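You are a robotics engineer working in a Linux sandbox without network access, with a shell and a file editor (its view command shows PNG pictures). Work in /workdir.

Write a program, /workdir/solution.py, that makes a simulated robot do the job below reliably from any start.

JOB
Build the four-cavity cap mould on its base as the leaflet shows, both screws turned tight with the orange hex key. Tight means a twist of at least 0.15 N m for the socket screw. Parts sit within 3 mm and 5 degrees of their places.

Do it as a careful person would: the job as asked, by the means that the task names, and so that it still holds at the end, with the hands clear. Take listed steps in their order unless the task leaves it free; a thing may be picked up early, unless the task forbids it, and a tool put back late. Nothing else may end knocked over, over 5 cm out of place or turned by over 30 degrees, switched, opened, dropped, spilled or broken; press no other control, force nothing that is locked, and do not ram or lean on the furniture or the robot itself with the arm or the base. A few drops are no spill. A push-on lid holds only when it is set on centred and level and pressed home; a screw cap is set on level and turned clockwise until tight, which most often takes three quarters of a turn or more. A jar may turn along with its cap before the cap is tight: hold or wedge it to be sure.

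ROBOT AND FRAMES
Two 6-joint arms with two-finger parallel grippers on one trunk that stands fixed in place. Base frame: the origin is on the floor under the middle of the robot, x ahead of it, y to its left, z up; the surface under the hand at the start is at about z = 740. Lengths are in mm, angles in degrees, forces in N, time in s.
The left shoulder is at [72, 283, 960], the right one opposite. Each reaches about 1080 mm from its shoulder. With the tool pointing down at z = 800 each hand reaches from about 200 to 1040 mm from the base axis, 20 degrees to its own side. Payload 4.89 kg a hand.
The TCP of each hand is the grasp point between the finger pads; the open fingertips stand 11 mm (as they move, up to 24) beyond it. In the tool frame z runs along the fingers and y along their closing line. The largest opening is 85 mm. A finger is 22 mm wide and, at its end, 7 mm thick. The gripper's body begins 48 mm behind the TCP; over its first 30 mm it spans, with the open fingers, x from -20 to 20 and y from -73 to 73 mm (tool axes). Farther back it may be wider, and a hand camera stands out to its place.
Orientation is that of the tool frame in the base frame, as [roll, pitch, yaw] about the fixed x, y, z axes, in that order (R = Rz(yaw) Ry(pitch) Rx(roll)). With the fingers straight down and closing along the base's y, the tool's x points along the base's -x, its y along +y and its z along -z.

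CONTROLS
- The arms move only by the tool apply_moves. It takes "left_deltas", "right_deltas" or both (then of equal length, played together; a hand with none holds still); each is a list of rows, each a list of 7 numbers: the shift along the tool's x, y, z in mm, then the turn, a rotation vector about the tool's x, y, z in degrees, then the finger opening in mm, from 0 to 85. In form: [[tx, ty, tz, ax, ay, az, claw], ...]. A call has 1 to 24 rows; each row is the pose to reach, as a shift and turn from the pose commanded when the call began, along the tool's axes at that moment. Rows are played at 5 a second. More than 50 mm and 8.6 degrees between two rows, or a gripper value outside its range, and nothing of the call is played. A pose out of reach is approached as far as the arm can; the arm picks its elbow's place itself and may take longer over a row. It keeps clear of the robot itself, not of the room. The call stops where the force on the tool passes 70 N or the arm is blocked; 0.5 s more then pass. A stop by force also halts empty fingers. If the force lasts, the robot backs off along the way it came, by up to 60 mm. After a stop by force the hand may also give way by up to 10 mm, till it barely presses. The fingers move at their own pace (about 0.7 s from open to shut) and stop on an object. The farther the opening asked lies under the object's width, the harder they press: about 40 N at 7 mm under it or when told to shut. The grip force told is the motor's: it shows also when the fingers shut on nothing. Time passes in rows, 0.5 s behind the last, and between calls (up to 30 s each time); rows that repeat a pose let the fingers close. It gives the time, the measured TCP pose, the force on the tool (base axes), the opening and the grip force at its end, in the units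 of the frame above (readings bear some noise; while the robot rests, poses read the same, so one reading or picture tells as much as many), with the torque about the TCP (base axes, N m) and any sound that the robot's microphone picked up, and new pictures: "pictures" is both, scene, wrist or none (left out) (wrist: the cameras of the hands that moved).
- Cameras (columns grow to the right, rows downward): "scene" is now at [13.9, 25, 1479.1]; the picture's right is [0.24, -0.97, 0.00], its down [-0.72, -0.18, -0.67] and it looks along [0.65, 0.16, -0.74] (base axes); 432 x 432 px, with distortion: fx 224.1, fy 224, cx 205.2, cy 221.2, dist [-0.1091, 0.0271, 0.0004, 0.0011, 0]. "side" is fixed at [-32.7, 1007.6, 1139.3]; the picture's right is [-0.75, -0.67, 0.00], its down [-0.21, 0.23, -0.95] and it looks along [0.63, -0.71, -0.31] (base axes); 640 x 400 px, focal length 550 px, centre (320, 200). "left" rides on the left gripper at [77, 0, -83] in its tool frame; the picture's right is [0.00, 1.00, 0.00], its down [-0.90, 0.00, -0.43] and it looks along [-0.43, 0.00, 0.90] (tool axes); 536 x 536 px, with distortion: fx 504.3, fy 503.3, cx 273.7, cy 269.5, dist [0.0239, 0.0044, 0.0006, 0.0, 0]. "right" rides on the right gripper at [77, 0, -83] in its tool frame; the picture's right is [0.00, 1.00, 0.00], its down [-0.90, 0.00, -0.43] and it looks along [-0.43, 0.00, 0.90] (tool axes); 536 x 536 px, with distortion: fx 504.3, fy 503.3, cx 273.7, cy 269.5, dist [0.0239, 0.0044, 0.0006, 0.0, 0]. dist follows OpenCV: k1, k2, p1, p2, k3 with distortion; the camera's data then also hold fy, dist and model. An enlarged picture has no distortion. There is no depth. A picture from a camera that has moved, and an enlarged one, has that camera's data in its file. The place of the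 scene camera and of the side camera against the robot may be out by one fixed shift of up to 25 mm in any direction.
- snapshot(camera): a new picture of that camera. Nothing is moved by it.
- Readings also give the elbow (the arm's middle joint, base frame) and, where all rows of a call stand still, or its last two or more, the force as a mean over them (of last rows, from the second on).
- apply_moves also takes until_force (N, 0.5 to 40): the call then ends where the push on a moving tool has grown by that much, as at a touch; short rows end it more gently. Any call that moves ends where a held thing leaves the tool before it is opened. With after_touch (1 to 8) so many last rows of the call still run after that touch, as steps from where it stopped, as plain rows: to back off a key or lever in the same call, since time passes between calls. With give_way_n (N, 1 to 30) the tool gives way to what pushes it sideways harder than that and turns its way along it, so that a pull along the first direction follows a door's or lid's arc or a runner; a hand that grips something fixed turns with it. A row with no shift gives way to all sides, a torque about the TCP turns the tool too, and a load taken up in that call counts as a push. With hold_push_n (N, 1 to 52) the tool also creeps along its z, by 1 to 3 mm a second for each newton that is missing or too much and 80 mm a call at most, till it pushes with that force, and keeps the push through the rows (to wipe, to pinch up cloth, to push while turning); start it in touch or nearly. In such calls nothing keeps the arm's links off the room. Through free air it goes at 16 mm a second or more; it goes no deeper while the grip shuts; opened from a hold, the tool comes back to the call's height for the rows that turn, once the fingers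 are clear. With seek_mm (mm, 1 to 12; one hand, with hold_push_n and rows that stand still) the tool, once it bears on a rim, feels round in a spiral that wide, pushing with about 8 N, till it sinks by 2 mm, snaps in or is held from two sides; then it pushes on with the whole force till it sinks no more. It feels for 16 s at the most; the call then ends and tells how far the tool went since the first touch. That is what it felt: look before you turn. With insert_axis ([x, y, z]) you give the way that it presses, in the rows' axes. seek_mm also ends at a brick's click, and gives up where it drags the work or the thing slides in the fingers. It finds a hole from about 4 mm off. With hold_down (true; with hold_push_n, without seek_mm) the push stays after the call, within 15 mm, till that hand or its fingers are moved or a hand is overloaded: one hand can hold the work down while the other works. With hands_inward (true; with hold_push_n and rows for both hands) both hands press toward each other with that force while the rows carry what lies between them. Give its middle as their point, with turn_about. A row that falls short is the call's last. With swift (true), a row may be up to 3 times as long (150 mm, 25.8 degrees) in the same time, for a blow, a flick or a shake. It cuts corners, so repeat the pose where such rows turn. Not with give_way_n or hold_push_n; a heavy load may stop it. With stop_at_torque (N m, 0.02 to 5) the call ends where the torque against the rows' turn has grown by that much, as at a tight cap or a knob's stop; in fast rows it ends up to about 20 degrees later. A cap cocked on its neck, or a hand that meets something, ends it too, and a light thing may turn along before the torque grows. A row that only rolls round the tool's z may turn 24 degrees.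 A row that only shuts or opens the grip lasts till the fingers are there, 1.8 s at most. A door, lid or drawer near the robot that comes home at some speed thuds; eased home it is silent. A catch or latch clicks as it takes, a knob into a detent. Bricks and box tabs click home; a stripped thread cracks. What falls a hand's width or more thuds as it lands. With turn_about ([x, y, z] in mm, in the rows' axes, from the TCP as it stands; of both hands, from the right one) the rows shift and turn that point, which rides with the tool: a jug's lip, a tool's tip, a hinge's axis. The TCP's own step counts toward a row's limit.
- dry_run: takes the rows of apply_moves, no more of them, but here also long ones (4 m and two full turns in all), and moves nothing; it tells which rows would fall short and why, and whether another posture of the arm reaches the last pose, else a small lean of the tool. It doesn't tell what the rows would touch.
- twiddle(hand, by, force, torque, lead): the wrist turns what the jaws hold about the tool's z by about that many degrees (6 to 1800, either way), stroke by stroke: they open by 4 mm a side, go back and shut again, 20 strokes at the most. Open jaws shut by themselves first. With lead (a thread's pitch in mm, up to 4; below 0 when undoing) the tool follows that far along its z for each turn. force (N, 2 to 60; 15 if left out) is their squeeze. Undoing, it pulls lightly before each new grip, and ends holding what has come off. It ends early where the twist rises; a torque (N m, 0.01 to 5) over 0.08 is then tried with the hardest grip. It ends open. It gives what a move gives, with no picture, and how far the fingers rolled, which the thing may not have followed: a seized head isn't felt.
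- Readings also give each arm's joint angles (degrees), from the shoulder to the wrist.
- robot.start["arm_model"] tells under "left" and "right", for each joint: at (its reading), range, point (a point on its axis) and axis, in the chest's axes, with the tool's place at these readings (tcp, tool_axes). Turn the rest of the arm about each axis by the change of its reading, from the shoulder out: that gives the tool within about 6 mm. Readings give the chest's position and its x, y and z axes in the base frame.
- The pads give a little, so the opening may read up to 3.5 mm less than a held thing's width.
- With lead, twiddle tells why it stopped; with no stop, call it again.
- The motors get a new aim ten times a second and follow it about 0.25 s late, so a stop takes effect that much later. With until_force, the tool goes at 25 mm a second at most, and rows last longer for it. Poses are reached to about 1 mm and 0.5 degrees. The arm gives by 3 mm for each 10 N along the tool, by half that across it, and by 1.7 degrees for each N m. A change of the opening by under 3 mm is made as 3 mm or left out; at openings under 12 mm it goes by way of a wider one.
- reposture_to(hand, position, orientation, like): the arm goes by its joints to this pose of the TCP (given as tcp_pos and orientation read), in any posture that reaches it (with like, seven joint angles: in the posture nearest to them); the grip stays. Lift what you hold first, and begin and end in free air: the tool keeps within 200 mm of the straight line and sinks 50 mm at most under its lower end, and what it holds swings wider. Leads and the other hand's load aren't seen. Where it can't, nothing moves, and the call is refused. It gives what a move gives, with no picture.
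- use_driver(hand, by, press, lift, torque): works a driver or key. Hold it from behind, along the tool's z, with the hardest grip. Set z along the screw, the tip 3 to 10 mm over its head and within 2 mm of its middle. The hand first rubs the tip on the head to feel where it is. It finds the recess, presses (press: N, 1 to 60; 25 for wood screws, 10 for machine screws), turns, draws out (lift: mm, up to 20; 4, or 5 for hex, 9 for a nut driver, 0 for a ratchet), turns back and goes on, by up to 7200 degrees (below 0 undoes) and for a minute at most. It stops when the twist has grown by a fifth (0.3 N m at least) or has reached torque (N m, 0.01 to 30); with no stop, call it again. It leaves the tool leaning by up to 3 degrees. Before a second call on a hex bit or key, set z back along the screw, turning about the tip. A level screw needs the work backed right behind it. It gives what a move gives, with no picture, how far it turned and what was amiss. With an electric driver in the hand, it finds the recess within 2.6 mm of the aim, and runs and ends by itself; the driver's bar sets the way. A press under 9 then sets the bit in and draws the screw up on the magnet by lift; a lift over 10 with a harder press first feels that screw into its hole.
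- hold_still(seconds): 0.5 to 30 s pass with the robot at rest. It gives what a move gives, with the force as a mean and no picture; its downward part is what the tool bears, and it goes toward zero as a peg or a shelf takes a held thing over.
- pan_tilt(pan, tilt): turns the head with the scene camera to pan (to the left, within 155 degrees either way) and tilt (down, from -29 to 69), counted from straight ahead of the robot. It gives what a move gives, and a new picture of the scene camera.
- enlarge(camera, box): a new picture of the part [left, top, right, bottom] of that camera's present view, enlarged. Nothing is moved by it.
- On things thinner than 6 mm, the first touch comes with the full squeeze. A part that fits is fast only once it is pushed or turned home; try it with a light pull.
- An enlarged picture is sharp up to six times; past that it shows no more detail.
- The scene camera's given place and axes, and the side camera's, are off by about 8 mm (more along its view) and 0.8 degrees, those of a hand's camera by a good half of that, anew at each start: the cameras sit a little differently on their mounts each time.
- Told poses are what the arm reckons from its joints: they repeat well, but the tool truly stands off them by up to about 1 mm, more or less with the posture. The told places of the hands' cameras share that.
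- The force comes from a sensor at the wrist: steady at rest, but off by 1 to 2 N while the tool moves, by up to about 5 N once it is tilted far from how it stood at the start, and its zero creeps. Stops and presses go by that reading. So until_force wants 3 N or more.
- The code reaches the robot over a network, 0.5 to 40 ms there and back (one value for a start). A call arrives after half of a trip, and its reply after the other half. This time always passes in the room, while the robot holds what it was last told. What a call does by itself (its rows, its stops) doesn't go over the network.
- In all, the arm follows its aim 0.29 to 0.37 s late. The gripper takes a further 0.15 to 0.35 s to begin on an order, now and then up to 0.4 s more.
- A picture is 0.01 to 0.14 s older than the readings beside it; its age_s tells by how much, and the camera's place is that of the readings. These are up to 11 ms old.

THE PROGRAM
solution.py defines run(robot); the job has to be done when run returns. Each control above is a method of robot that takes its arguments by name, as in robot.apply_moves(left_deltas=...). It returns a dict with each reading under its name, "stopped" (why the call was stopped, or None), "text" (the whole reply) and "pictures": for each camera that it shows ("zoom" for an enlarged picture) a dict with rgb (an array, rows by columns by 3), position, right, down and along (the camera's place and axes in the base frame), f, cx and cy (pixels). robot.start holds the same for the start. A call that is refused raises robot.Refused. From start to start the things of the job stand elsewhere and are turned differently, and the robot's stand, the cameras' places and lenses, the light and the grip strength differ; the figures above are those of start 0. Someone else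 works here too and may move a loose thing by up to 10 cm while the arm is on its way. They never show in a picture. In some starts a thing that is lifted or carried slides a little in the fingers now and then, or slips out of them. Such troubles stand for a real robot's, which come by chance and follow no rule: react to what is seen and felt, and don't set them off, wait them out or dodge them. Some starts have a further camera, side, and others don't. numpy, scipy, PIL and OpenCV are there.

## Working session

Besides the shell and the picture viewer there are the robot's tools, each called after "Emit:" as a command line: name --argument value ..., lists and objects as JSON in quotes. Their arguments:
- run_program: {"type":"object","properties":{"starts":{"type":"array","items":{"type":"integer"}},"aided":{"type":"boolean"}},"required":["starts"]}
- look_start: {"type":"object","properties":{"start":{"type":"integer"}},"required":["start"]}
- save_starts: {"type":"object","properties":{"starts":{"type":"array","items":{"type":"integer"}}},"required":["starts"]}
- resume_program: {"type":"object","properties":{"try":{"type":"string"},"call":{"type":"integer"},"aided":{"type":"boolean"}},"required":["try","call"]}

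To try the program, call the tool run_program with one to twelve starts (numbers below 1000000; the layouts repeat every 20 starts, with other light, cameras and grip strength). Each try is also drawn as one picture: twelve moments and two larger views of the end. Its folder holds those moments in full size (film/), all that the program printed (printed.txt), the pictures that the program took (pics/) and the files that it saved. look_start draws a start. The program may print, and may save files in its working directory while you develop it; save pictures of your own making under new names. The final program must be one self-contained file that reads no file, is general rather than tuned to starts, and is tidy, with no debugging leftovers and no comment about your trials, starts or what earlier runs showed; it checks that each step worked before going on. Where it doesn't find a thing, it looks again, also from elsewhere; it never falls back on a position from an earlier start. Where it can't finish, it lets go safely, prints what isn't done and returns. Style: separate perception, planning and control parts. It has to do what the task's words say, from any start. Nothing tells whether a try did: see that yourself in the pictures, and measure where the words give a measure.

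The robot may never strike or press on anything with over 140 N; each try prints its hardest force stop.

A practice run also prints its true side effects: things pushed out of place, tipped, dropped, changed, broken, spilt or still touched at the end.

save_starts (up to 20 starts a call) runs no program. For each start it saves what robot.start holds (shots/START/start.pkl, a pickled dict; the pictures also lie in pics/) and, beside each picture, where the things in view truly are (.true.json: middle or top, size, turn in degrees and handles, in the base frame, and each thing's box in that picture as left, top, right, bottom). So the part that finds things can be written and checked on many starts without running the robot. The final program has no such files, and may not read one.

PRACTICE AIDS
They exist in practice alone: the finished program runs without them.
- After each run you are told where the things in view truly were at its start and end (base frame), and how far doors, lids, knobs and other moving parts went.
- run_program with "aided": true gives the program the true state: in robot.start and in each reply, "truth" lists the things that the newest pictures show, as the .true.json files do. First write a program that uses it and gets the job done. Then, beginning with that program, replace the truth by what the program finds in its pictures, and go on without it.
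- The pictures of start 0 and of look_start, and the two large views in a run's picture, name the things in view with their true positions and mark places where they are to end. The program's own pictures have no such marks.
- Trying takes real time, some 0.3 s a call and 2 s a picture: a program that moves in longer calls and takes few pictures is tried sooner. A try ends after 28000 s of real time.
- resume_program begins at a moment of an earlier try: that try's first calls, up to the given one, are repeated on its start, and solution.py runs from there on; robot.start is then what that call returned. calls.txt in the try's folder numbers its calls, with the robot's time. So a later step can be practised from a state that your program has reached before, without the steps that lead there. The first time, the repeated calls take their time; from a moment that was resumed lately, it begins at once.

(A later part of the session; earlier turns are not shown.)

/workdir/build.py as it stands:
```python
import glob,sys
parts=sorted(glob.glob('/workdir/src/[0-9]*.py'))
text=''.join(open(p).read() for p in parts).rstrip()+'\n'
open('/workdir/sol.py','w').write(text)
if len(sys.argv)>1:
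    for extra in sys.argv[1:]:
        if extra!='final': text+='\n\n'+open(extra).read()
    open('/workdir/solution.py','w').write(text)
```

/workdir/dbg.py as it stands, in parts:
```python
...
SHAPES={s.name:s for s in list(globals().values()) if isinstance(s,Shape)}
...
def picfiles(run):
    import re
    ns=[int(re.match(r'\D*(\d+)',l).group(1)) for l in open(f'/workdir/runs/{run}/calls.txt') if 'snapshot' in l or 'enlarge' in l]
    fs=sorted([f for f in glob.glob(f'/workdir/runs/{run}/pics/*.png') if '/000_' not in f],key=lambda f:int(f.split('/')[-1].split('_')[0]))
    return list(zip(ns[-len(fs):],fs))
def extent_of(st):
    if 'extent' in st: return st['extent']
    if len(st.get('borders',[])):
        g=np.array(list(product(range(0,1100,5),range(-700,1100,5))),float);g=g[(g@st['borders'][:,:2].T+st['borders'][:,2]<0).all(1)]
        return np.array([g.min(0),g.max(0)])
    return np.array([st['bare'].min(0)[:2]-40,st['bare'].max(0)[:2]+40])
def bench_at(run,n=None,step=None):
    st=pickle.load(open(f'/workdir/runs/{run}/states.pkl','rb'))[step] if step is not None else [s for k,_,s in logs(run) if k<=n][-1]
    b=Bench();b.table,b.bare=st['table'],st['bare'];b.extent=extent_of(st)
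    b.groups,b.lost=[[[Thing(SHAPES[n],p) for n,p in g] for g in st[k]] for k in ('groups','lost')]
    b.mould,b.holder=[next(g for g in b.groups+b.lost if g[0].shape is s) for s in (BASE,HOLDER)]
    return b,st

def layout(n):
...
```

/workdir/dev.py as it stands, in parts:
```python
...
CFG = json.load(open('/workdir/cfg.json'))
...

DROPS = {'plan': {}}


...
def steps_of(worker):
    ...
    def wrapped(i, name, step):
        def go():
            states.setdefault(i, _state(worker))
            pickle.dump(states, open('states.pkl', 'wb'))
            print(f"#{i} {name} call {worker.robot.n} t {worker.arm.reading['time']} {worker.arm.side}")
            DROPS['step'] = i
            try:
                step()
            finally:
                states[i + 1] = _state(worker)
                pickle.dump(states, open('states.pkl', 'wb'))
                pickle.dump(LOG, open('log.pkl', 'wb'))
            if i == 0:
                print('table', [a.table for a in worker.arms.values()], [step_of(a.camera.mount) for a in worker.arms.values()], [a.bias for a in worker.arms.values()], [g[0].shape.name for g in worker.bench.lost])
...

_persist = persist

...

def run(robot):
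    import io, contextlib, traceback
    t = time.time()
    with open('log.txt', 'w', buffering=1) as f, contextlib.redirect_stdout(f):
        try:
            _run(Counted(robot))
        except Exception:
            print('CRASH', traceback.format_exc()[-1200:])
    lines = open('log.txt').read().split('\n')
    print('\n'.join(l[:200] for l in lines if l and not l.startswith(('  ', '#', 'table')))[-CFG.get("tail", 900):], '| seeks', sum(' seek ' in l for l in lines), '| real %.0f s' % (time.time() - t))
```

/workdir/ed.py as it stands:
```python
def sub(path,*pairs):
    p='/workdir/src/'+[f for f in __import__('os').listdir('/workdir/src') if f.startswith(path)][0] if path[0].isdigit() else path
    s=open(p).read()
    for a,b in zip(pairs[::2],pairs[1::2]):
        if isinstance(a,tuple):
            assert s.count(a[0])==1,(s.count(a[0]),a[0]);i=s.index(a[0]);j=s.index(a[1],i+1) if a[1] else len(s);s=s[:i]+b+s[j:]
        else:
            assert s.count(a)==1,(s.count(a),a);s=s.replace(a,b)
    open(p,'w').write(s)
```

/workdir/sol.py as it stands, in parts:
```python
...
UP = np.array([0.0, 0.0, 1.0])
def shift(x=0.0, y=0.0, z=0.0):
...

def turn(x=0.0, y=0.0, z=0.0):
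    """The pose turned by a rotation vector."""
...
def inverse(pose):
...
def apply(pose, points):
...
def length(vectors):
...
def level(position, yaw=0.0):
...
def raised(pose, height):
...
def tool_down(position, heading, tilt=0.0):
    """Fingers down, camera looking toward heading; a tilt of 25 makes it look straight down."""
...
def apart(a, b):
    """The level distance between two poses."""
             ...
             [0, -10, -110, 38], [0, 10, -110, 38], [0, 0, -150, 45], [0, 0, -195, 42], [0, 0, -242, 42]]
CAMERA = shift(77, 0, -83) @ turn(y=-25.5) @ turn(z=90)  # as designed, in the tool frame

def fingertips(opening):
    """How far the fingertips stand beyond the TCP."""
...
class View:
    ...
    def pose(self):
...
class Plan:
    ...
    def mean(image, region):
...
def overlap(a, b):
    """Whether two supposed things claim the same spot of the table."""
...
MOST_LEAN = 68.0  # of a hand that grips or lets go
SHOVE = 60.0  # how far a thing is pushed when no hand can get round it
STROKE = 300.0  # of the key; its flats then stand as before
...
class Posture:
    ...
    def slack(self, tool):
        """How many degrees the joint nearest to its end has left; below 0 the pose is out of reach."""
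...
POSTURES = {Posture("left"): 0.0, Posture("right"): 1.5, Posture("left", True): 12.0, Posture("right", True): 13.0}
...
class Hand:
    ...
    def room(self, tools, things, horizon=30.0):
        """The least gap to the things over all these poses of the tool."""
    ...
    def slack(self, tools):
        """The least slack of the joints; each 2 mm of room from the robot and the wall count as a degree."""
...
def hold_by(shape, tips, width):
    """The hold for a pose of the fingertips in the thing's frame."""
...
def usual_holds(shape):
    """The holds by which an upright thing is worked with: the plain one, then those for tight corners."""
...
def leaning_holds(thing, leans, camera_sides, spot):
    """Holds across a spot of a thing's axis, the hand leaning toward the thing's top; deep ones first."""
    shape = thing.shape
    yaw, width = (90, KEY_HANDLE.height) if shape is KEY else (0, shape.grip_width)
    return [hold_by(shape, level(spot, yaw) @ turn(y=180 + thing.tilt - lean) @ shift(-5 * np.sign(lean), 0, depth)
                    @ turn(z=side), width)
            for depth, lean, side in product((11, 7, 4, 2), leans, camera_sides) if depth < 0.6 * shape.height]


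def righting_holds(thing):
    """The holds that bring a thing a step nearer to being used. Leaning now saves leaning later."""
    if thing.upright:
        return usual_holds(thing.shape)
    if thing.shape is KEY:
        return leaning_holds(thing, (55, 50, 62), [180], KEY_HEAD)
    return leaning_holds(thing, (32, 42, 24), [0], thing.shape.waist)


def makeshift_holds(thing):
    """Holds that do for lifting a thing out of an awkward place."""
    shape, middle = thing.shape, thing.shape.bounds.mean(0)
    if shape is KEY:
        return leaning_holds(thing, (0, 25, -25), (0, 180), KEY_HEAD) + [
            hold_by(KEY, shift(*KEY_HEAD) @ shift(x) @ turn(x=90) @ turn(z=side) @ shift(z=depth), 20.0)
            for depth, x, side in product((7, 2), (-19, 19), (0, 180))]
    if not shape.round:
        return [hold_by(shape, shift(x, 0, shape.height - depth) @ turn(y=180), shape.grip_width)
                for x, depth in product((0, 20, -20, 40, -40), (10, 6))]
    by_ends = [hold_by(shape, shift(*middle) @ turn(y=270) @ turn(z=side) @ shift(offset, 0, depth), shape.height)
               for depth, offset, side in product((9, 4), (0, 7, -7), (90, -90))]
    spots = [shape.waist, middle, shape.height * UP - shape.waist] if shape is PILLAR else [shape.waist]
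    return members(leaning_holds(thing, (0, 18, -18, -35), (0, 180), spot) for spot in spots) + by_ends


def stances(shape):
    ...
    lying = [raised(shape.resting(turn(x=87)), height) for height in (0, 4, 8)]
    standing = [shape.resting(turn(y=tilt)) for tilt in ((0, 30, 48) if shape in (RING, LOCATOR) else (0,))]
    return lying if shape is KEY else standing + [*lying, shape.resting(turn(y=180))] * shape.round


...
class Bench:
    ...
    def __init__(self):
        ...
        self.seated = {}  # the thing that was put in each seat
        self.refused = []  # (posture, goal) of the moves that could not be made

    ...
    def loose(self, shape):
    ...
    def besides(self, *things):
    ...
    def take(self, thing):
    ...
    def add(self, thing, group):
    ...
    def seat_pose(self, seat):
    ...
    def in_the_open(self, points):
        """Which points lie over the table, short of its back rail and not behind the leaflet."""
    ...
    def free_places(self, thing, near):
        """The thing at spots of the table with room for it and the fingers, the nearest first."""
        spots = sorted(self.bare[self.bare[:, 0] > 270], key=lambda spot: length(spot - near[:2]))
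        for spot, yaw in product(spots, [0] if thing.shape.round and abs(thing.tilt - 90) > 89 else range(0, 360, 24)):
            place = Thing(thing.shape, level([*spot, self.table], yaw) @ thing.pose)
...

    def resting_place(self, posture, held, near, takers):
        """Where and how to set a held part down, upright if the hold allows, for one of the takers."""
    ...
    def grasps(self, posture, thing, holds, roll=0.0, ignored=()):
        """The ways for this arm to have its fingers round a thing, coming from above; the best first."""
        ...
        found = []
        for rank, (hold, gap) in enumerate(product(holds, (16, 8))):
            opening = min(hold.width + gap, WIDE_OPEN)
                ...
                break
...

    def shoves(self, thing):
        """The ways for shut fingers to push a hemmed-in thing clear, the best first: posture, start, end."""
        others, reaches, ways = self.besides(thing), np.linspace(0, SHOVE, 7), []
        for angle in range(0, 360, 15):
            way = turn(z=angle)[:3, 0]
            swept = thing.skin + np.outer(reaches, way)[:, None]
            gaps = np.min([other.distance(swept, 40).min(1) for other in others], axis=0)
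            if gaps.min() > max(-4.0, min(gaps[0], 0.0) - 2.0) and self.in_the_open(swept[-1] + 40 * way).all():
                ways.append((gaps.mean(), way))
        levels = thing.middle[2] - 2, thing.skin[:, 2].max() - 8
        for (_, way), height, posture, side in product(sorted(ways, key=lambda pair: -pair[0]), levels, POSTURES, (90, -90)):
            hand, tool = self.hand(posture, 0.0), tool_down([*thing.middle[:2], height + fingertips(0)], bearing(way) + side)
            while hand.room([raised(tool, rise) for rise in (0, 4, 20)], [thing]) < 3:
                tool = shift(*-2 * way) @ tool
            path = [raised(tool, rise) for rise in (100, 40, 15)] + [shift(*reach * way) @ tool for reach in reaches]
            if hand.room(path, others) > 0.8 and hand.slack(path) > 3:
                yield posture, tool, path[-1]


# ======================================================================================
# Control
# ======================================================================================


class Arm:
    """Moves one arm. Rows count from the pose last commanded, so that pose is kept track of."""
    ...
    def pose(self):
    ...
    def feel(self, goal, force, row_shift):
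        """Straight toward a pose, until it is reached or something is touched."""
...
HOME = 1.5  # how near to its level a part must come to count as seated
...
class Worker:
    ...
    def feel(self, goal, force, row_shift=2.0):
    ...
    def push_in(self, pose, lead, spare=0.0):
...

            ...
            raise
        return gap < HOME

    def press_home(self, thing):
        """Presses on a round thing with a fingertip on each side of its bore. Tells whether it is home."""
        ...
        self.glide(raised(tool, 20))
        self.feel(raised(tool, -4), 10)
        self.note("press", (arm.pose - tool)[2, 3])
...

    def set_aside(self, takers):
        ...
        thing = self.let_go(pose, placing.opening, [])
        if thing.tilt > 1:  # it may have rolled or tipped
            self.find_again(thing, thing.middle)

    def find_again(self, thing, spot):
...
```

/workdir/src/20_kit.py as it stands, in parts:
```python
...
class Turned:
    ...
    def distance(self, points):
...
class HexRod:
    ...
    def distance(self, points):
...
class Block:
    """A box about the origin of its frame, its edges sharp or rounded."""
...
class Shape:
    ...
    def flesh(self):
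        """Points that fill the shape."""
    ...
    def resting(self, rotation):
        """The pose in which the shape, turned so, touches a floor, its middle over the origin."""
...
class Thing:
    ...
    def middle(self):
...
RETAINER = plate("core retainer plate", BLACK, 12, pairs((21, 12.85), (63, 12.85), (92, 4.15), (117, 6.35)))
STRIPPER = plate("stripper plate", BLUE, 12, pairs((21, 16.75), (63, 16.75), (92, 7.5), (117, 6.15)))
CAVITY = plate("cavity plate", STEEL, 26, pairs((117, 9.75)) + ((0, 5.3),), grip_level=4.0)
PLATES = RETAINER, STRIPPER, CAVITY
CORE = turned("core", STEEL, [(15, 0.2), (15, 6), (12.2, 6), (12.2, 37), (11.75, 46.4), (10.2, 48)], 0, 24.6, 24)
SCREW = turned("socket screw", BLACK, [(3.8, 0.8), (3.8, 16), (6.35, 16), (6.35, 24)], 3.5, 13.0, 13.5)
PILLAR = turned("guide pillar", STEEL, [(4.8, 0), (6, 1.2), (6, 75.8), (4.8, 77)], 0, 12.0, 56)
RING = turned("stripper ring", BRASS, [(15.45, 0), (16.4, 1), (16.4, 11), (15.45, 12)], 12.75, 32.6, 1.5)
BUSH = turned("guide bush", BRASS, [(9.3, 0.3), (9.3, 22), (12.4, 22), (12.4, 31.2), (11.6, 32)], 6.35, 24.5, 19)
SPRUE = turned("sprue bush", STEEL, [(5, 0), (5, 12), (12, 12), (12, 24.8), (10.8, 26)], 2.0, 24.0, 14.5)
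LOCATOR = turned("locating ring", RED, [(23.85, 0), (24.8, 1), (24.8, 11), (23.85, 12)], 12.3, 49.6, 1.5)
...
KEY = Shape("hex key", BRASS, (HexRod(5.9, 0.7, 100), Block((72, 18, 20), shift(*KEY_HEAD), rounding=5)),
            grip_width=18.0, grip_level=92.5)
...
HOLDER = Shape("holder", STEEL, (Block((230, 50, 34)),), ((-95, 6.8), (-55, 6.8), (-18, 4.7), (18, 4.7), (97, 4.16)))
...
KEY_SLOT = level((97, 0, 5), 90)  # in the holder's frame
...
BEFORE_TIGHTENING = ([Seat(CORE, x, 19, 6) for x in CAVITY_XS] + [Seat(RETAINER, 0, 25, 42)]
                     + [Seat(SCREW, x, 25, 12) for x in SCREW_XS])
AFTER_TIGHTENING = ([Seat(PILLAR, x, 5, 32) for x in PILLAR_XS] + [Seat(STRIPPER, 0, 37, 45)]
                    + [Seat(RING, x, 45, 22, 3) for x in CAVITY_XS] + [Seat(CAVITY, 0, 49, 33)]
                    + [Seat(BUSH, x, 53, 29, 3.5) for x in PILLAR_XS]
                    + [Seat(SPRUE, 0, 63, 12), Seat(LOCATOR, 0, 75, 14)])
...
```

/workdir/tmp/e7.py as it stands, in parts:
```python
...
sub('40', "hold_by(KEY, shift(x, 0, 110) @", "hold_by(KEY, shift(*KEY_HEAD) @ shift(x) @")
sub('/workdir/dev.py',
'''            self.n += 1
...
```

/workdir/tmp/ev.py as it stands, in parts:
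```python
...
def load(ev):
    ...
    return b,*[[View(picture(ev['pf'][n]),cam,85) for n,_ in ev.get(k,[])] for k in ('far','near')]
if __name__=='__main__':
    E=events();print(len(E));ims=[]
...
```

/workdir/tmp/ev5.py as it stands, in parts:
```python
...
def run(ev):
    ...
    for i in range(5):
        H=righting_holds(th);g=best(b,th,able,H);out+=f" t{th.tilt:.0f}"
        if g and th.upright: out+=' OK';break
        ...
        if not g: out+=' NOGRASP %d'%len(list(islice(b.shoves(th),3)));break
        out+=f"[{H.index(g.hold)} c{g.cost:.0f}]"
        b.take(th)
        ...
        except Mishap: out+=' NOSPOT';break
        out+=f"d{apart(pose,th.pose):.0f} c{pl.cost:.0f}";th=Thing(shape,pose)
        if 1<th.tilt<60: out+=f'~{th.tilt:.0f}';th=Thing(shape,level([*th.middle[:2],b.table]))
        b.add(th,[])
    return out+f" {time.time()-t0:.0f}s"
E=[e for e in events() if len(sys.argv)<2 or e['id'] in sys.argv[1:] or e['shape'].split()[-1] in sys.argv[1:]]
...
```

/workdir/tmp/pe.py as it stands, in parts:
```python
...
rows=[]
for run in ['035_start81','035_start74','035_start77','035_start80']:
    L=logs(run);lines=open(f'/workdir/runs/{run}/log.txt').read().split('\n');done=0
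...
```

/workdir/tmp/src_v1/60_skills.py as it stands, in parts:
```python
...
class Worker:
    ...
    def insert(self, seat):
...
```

View /workdir/tmp/a.png

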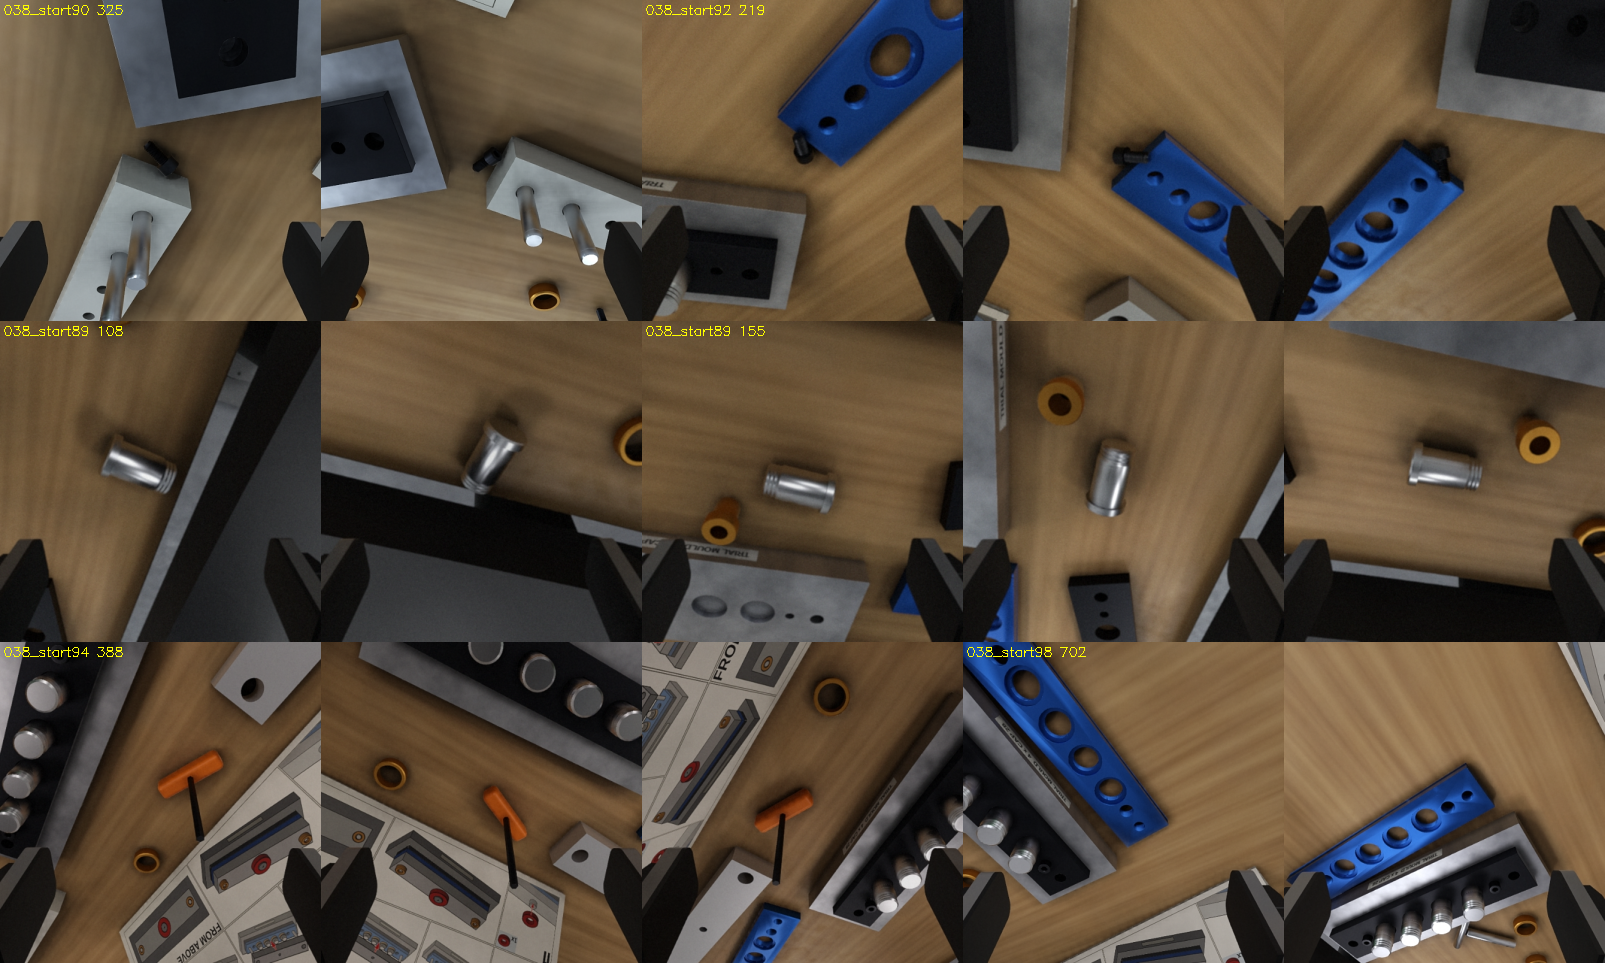

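```bash
cd /workdir && cat > tmp/e.py <<'E'
import sys; sys.path.insert(0,'/workdir')
from ed import sub
sub('40',('    return [hold_by(shape, level(spot, yaw)','def righting_holds'),'''    holds = [hold_by(shape, level(spot, yaw) @ turn(y=180 + thing.tilt - lean) @ shift(-5 * np.sign(lean), 0, depth)
                     @ turn(z=side), width)
             for depth, lean, side in product((11, 7, 4, 2), leans, camera_sides) if depth < 0.6 * shape.height]
    return [hold for hold in holds if PALM.distance(hold.skin).min() > 2]


''','(32, 42, 24)','(32, 42, 29)','(0, 25, -25)','(0, 32, -32)',
'''    spots = [shape.waist, middle, shape.height * UP - shape.waist] if shape is PILLAR else [shape.waist]
''','''    spots = [shape.waist, middle, shape.height * UP - shape.waist * (shape is PILLAR)]
''',
'''    return lying if shape is KEY else standing + [*lying, shape.resting(turn(y=180))] * shape.round''',
'''    return standing * (shape is not KEY) + [*lying, shape.resting(turn(y=180))] * (shape not in PLATES)''',
'''        self.refused = []''','''        self.laid = []  # the spots where a thing was set down other than upright
        self.refused = []''',
'''        spots = sorted(self.bare[self.bare[:, 0] > 270], key=lambda spot: length(spot - near[:2]))
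''','''        spots = sorted(self.bare[self.bare[:, 0] > 270], key=lambda spot: (
            sum(length(spot - earlier) < 50 for earlier in self.laid[-3:]), length(spot - near[:2])))
''','''the nearest first."""
        spots''','''the nearest untried ones first."""
        spots''',
'enumerate(product(holds, (16, 8)))','enumerate([*product(holds, (16, 8)), *product(holds, [4])])',
'SHOVE = 60.0','SHOVE = 45.0',
('    def shoves(self',''),'''    def shoves(self, thing):
        """The ways for shut fingers to push a hemmed-in thing clear, the best first: posture, start, end."""
        others, reaches, skin, pushes = self.besides(thing), np.linspace(0, SHOVE, 6), thing.skin, []
        for angle in range(0, 360, 15):
            frame = level([*thing.middle[:2], 0], angle)
            swept, local = skin + np.outer(reaches, frame[:3, 0])[:, None], apply(inverse(frame), skin)
            gaps = np.min([other.distance(swept, 30).min(1) for other in others], axis=0)
            if gaps.min() < max(-4.0, min(gaps[0], 0.0) - 2.0) or not self.in_the_open(apply(frame, [SHOVE + 40, 0, 0])):
                continue
            for share, height in product(np.linspace(-1, 1, 11), (thing.middle[2] - 2, skin[:, 2].max() - 5)):
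                aside = share * np.ptp(local[:, 1]) / 2
                met = local[np.abs(local[:, 1] - aside) < 13]
                if len(met):
                    back = (met[:, 0] - 0.35 * np.maximum(met[:, 2] - height, 0)).min() - 10
                    start = frame @ tool_down([back, aside, height + fingertips(0)], 90)
                    pushes.append((15 * abs(share) - gaps.mean(), start, frame[:3, 0]))
        for (_, start, way), posture, spin in product(sorted(pushes, key=lambda push: push[0]), POSTURES, (0, 180)):
            hand, tool = self.hand(posture, 0.0), start @ turn(z=spin)
            down = [raised(tool, rise) for rise in (100, 40, 15, 0)]
            along = [shift(*reach * way) @ tool for reach in reaches]
            if hand.room(down + along, others) > 0.8 and hand.room(down, [thing]) > 0.8 and hand.slack(down + along) > 3:
                yield posture, tool, along[-1]


''')
sub('25','''CAMERA = shift''','''PALM = Block((40, 80, 100), shift(z=-98))
CAMERA = shift''')
sub('60','''        if thing.tilt > 1:  # it may have rolled or tipped
''','''        if thing.tilt > 1:  # it may have rolled or tipped
            self.bench.laid.append(thing.middle[:2])
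''','self.feel(raised(tool, -4), 10)','self.feel(raised(tool, -7), 10)','''        return gap < HOME

    def set_aside''','''        return -5 < gap < HOME

    def set_aside''')
sub('/workdir/dev.py',("_persist = persist","def run("),'',
"            DROPS['step'] = i\n","""            DROPS['step'] = i
            if time.time() - T0 > CFG.get('limit', 1e9):
                raise SystemExit
""","DROPS = {'plan': {}}","DROPS = {'plan': {}}\nT0 = time.time()",
"        except Exception:\n","        except SystemExit:\n            print('TIME LIMIT at step', DROPS.get('step'))\n        except Exception:\n",
("    print('\\n'.join(l[:200]","'| seeks'"),"""    import re
    text = '\\n'.join(l[:200] for l in lines if l and not l.startswith(('  ', '#', 'table')))
    text = re.sub(r'DROP (\\d+) [^\\n]*\\n[^\\n]*slipped out of the fingers', r'D\\1', text).replace('; trying again', '').replace('the ', '').split('. Not done')[0]
    print(text.replace('\\n', '; ')[-CFG.get("tail", 900):], """)
E
python3 tmp/e.py && python3 build.py dev.py && cat > tmp/w5.py <<'E'
import sys; sys.path.insert(0,'/workdir')
from dbg import *
from multiprocessing import Pool
cv2.setNumThreads(1)
def best(b,thing,postures,holds):
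    o=[g for p in postures for g in b.grasps(p,thing,holds)[:1]]
    return min(o,default=None,key=lambda g:g.cost)
def chain(b,th):
    shape=th.shape;t0=time.time()
    seat=b.holder[0].pose@KEY_SLOT if shape is KEY else (lambda s:b.mould[0].pose@shift(s.x,0,s.level+s.proud))([s for s in BEFORE_TIGHTENING+AFTER_TIGHTENING if s.shape is shape][0])
    able=[p for p in POSTURES if b.grasps(p,Thing(shape,seat),usual_holds(shape)[:1],ignored=b.loose(shape))]
    out=f"{shape.name[-8:]} {th.middle.round()} a{len(able)}:"
    for i in range(5):
        H=righting_holds(th);g=best(b,th,able,H);out+=f" t{th.tilt:.0f}"
        if g and th.upright: out+=' OK';break
        if not g:
            H=H+makeshift_holds(th);g=best(b,th,POSTURES,H);out+='m'
        if not g:
            s=next(b.shoves(th),None)
            if not s: out+=' STUCK';break
            out+=f' SHOVE{(s[1][:3,3]-th.middle)[:2].round()}{(s[2]-s[1])[:2,3].round()}';th.pose=shift(*(s[2]-s[1])[:3,3]*.7)@th.pose;continue
        out+=f"[{H.index(g.hold)} c{g.cost:.0f}]"
        b.take(th)
        if shape is KEY and g.hold.tilt>130 and b.grasps(g.posture,Thing(KEY,seat),[g.hold]): out+=' HOLDER';break
        try: pose,pl=b.resting_place(g.posture,g.hold,th.middle,able)
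        except Mishap: out+=' NOSPOT';break
        out+=f"d{apart(pose,th.pose):.0f} c{pl.cost:.0f}";th=Thing(shape,pose)
        if 1<th.tilt<60: out+=f'~{th.tilt:.0f}';th=Thing(shape,level([*th.middle[:2],b.table]))
        b.add(th,[])
    return out+f" {time.time()-t0:.0f}s"
def one(a):
    run,n,name=a;shape=SHAPES[name]
    S=pickle.load(open(f'/workdir/runs/{run}/states.pkl','rb'))
    b,st=bench_at(run,step=n) if n<30 else bench_at(run,n)
    return run+' '+chain(b,max(b.loose(shape),key=lambda t:t.tilt))
if __name__=='__main__':
  C=[('035_start81',14,STRIPPER),('035_start72',10,KEY),('038_start90',7,SCREW),('038_start92',7,SCREW),('038_start89',167,CORE),('038_start94',388,KEY),('038_start98',14,STRIPPER)]
  with Pool(2) as p: print('\n'.join(p.map(one,[(a,b,c.name) for a,b,c in C],1)))
E
python3 tmp/w5.py
```

```text
035_start81 er plate [526. 229. 760.] a3: t33m SHOVE[-38. 141.][ 12. -43.] t33m SHOVE[-39. -11.][43. 12.] t33m SHOVE[ 38. 141.][-12. -43.] t33m SHOVE[   0. -149.][ 0. 45.] t33m SHOVE[  0. 150.][  0. -45.] 10s
035_start72 hex key [567. -87. 749.] a2: t89m SHOVE[ 62. -36.][-39.  22.] t89[0 c5] HOLDER 3s
038_start90 et screw [533.  19. 746.] a2: t79m SHOVE[-23.   4.][45.  0.] t79m SHOVE[-22.   6.][ 43. -12.] t79m[21 c23]d17 c7 t87[3 c7]d12 c11 t0 OK 46s
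038_start92 et screw [403. 283. 751.] a3: t118m[69 c185]d85 c3 t87[3 c8]d12 c2 t0 OK 32s
038_start89 core [299. 170. 752.] a2: t93[2 c9]d24 c4 t0 OK 2s
038_start94 hex key [571. 202. 801.] a2: t180m[13 c18] NOSPOT 26s
038_start98 er plate [359. 381. 747.] a3: t0m[10 c27]d208 c3 t0 OK 3s
```

```bash
cd /workdir && cat > tmp/syn.py <<'E'
import sys; sys.path.insert(0,'/workdir/tmp')
from w5 import *
LAY=sorted(pickle.load(open('/workdir/tmp/layouts.pkl','rb')))
TILT={CORE:[95,95,180,0],SCREW:[79,79,180],PILLAR:[90],RING:[0,180],BUSH:[83,83,180],SPRUE:[57,90,180],LOCATOR:[0,180],KEY:[87,87,87,180],RETAINER:[0],STRIPPER:[0],CAVITY:[0]}
KINDS=[CORE,CORE,SCREW,SCREW,PILLAR,PILLAR,RING,RING,BUSH,SPRUE,LOCATOR,KEY,KEY,RETAINER,STRIPPER,CAVITY]
def case(i):
    rng=np.random.default_rng(i);shape=KINDS[i%len(KINDS)];b=layout(int(rng.choice(LAY)))
    for seat in BEFORE_TIGHTENING+AFTER_TIGHTENING:
        if seat.shape is shape or shape is KEY and seat.shape is PILLAR: break
        b.take(b.loose(seat.shape)[0]);b.add(Thing(seat.shape,b.seat_pose(seat)),b.mould)
    th=b.loose(shape)[0];b.take(th);tilt=rng.choice(TILT[shape])
    rest=shape.resting(turn(x=tilt) if shape is KEY else turn(y=tilt))
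    def gap(t):
        pts=np.vstack([t.skin,apply(t.pose,shape.flesh[::5])])
        return min(min(o.distance(pts,10).min(),t.distance(o.skin,10).min()) for o in b.things)
    while 1:
        u=rng.uniform(0,1);p=th.middle*(1-u)+u*apply(b.mould[0].pose,[seat.x*rng.choice([-1,1]),0,0])+rng.normal(0,45,3)
        t=Thing(shape,level([*p[:2],b.table+25*(rng.random()<.4 and shape.round)],rng.uniform(0,360))@rest)
        on=t.skin[:,2].min()>b.table+10
        if gap(t)>-.2 and b.in_the_open(t.skin).all() and (not on or overlap(t,b.mould[0])): break
    if rng.random()<.6 and not on:
        d=shift(*turn(z=rng.uniform(0,360))[:3,0]*2)
        for _ in range(40):
            n=Thing(shape,d@t.pose)
            if gap(n)<0 or not b.in_the_open(n.skin).all(): break
            t=n
    b.add(t,[]);return b,t
def go(i):
    b,t=case(i);return f'{i} '+chain(b,t)
if __name__=='__main__':
    ids=eval(sys.argv[1])
    with Pool(2) as p:
        n=0
        for r in p.imap_unordered(go,ids):
            n+=1
            if len(ids)<20 or not ('OK' in r or 'HOLDER' in r): print(r[:230],flush=True)
    print(n,'done')
E
timeout 560 python3 tmp/syn.py 'range(128)'
```

```text
51 et screw [550.  -1. 752.] a3: t180m STUCK 101s
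50 et screw [387.  69. 752.] a2: t180[9 c11]d75 c2 t180[9 c11]d0 c2 t180[9 c11]d0 c2 t180[9 c11]d0 c2 t180[9 c11]d0 c2 258s
```

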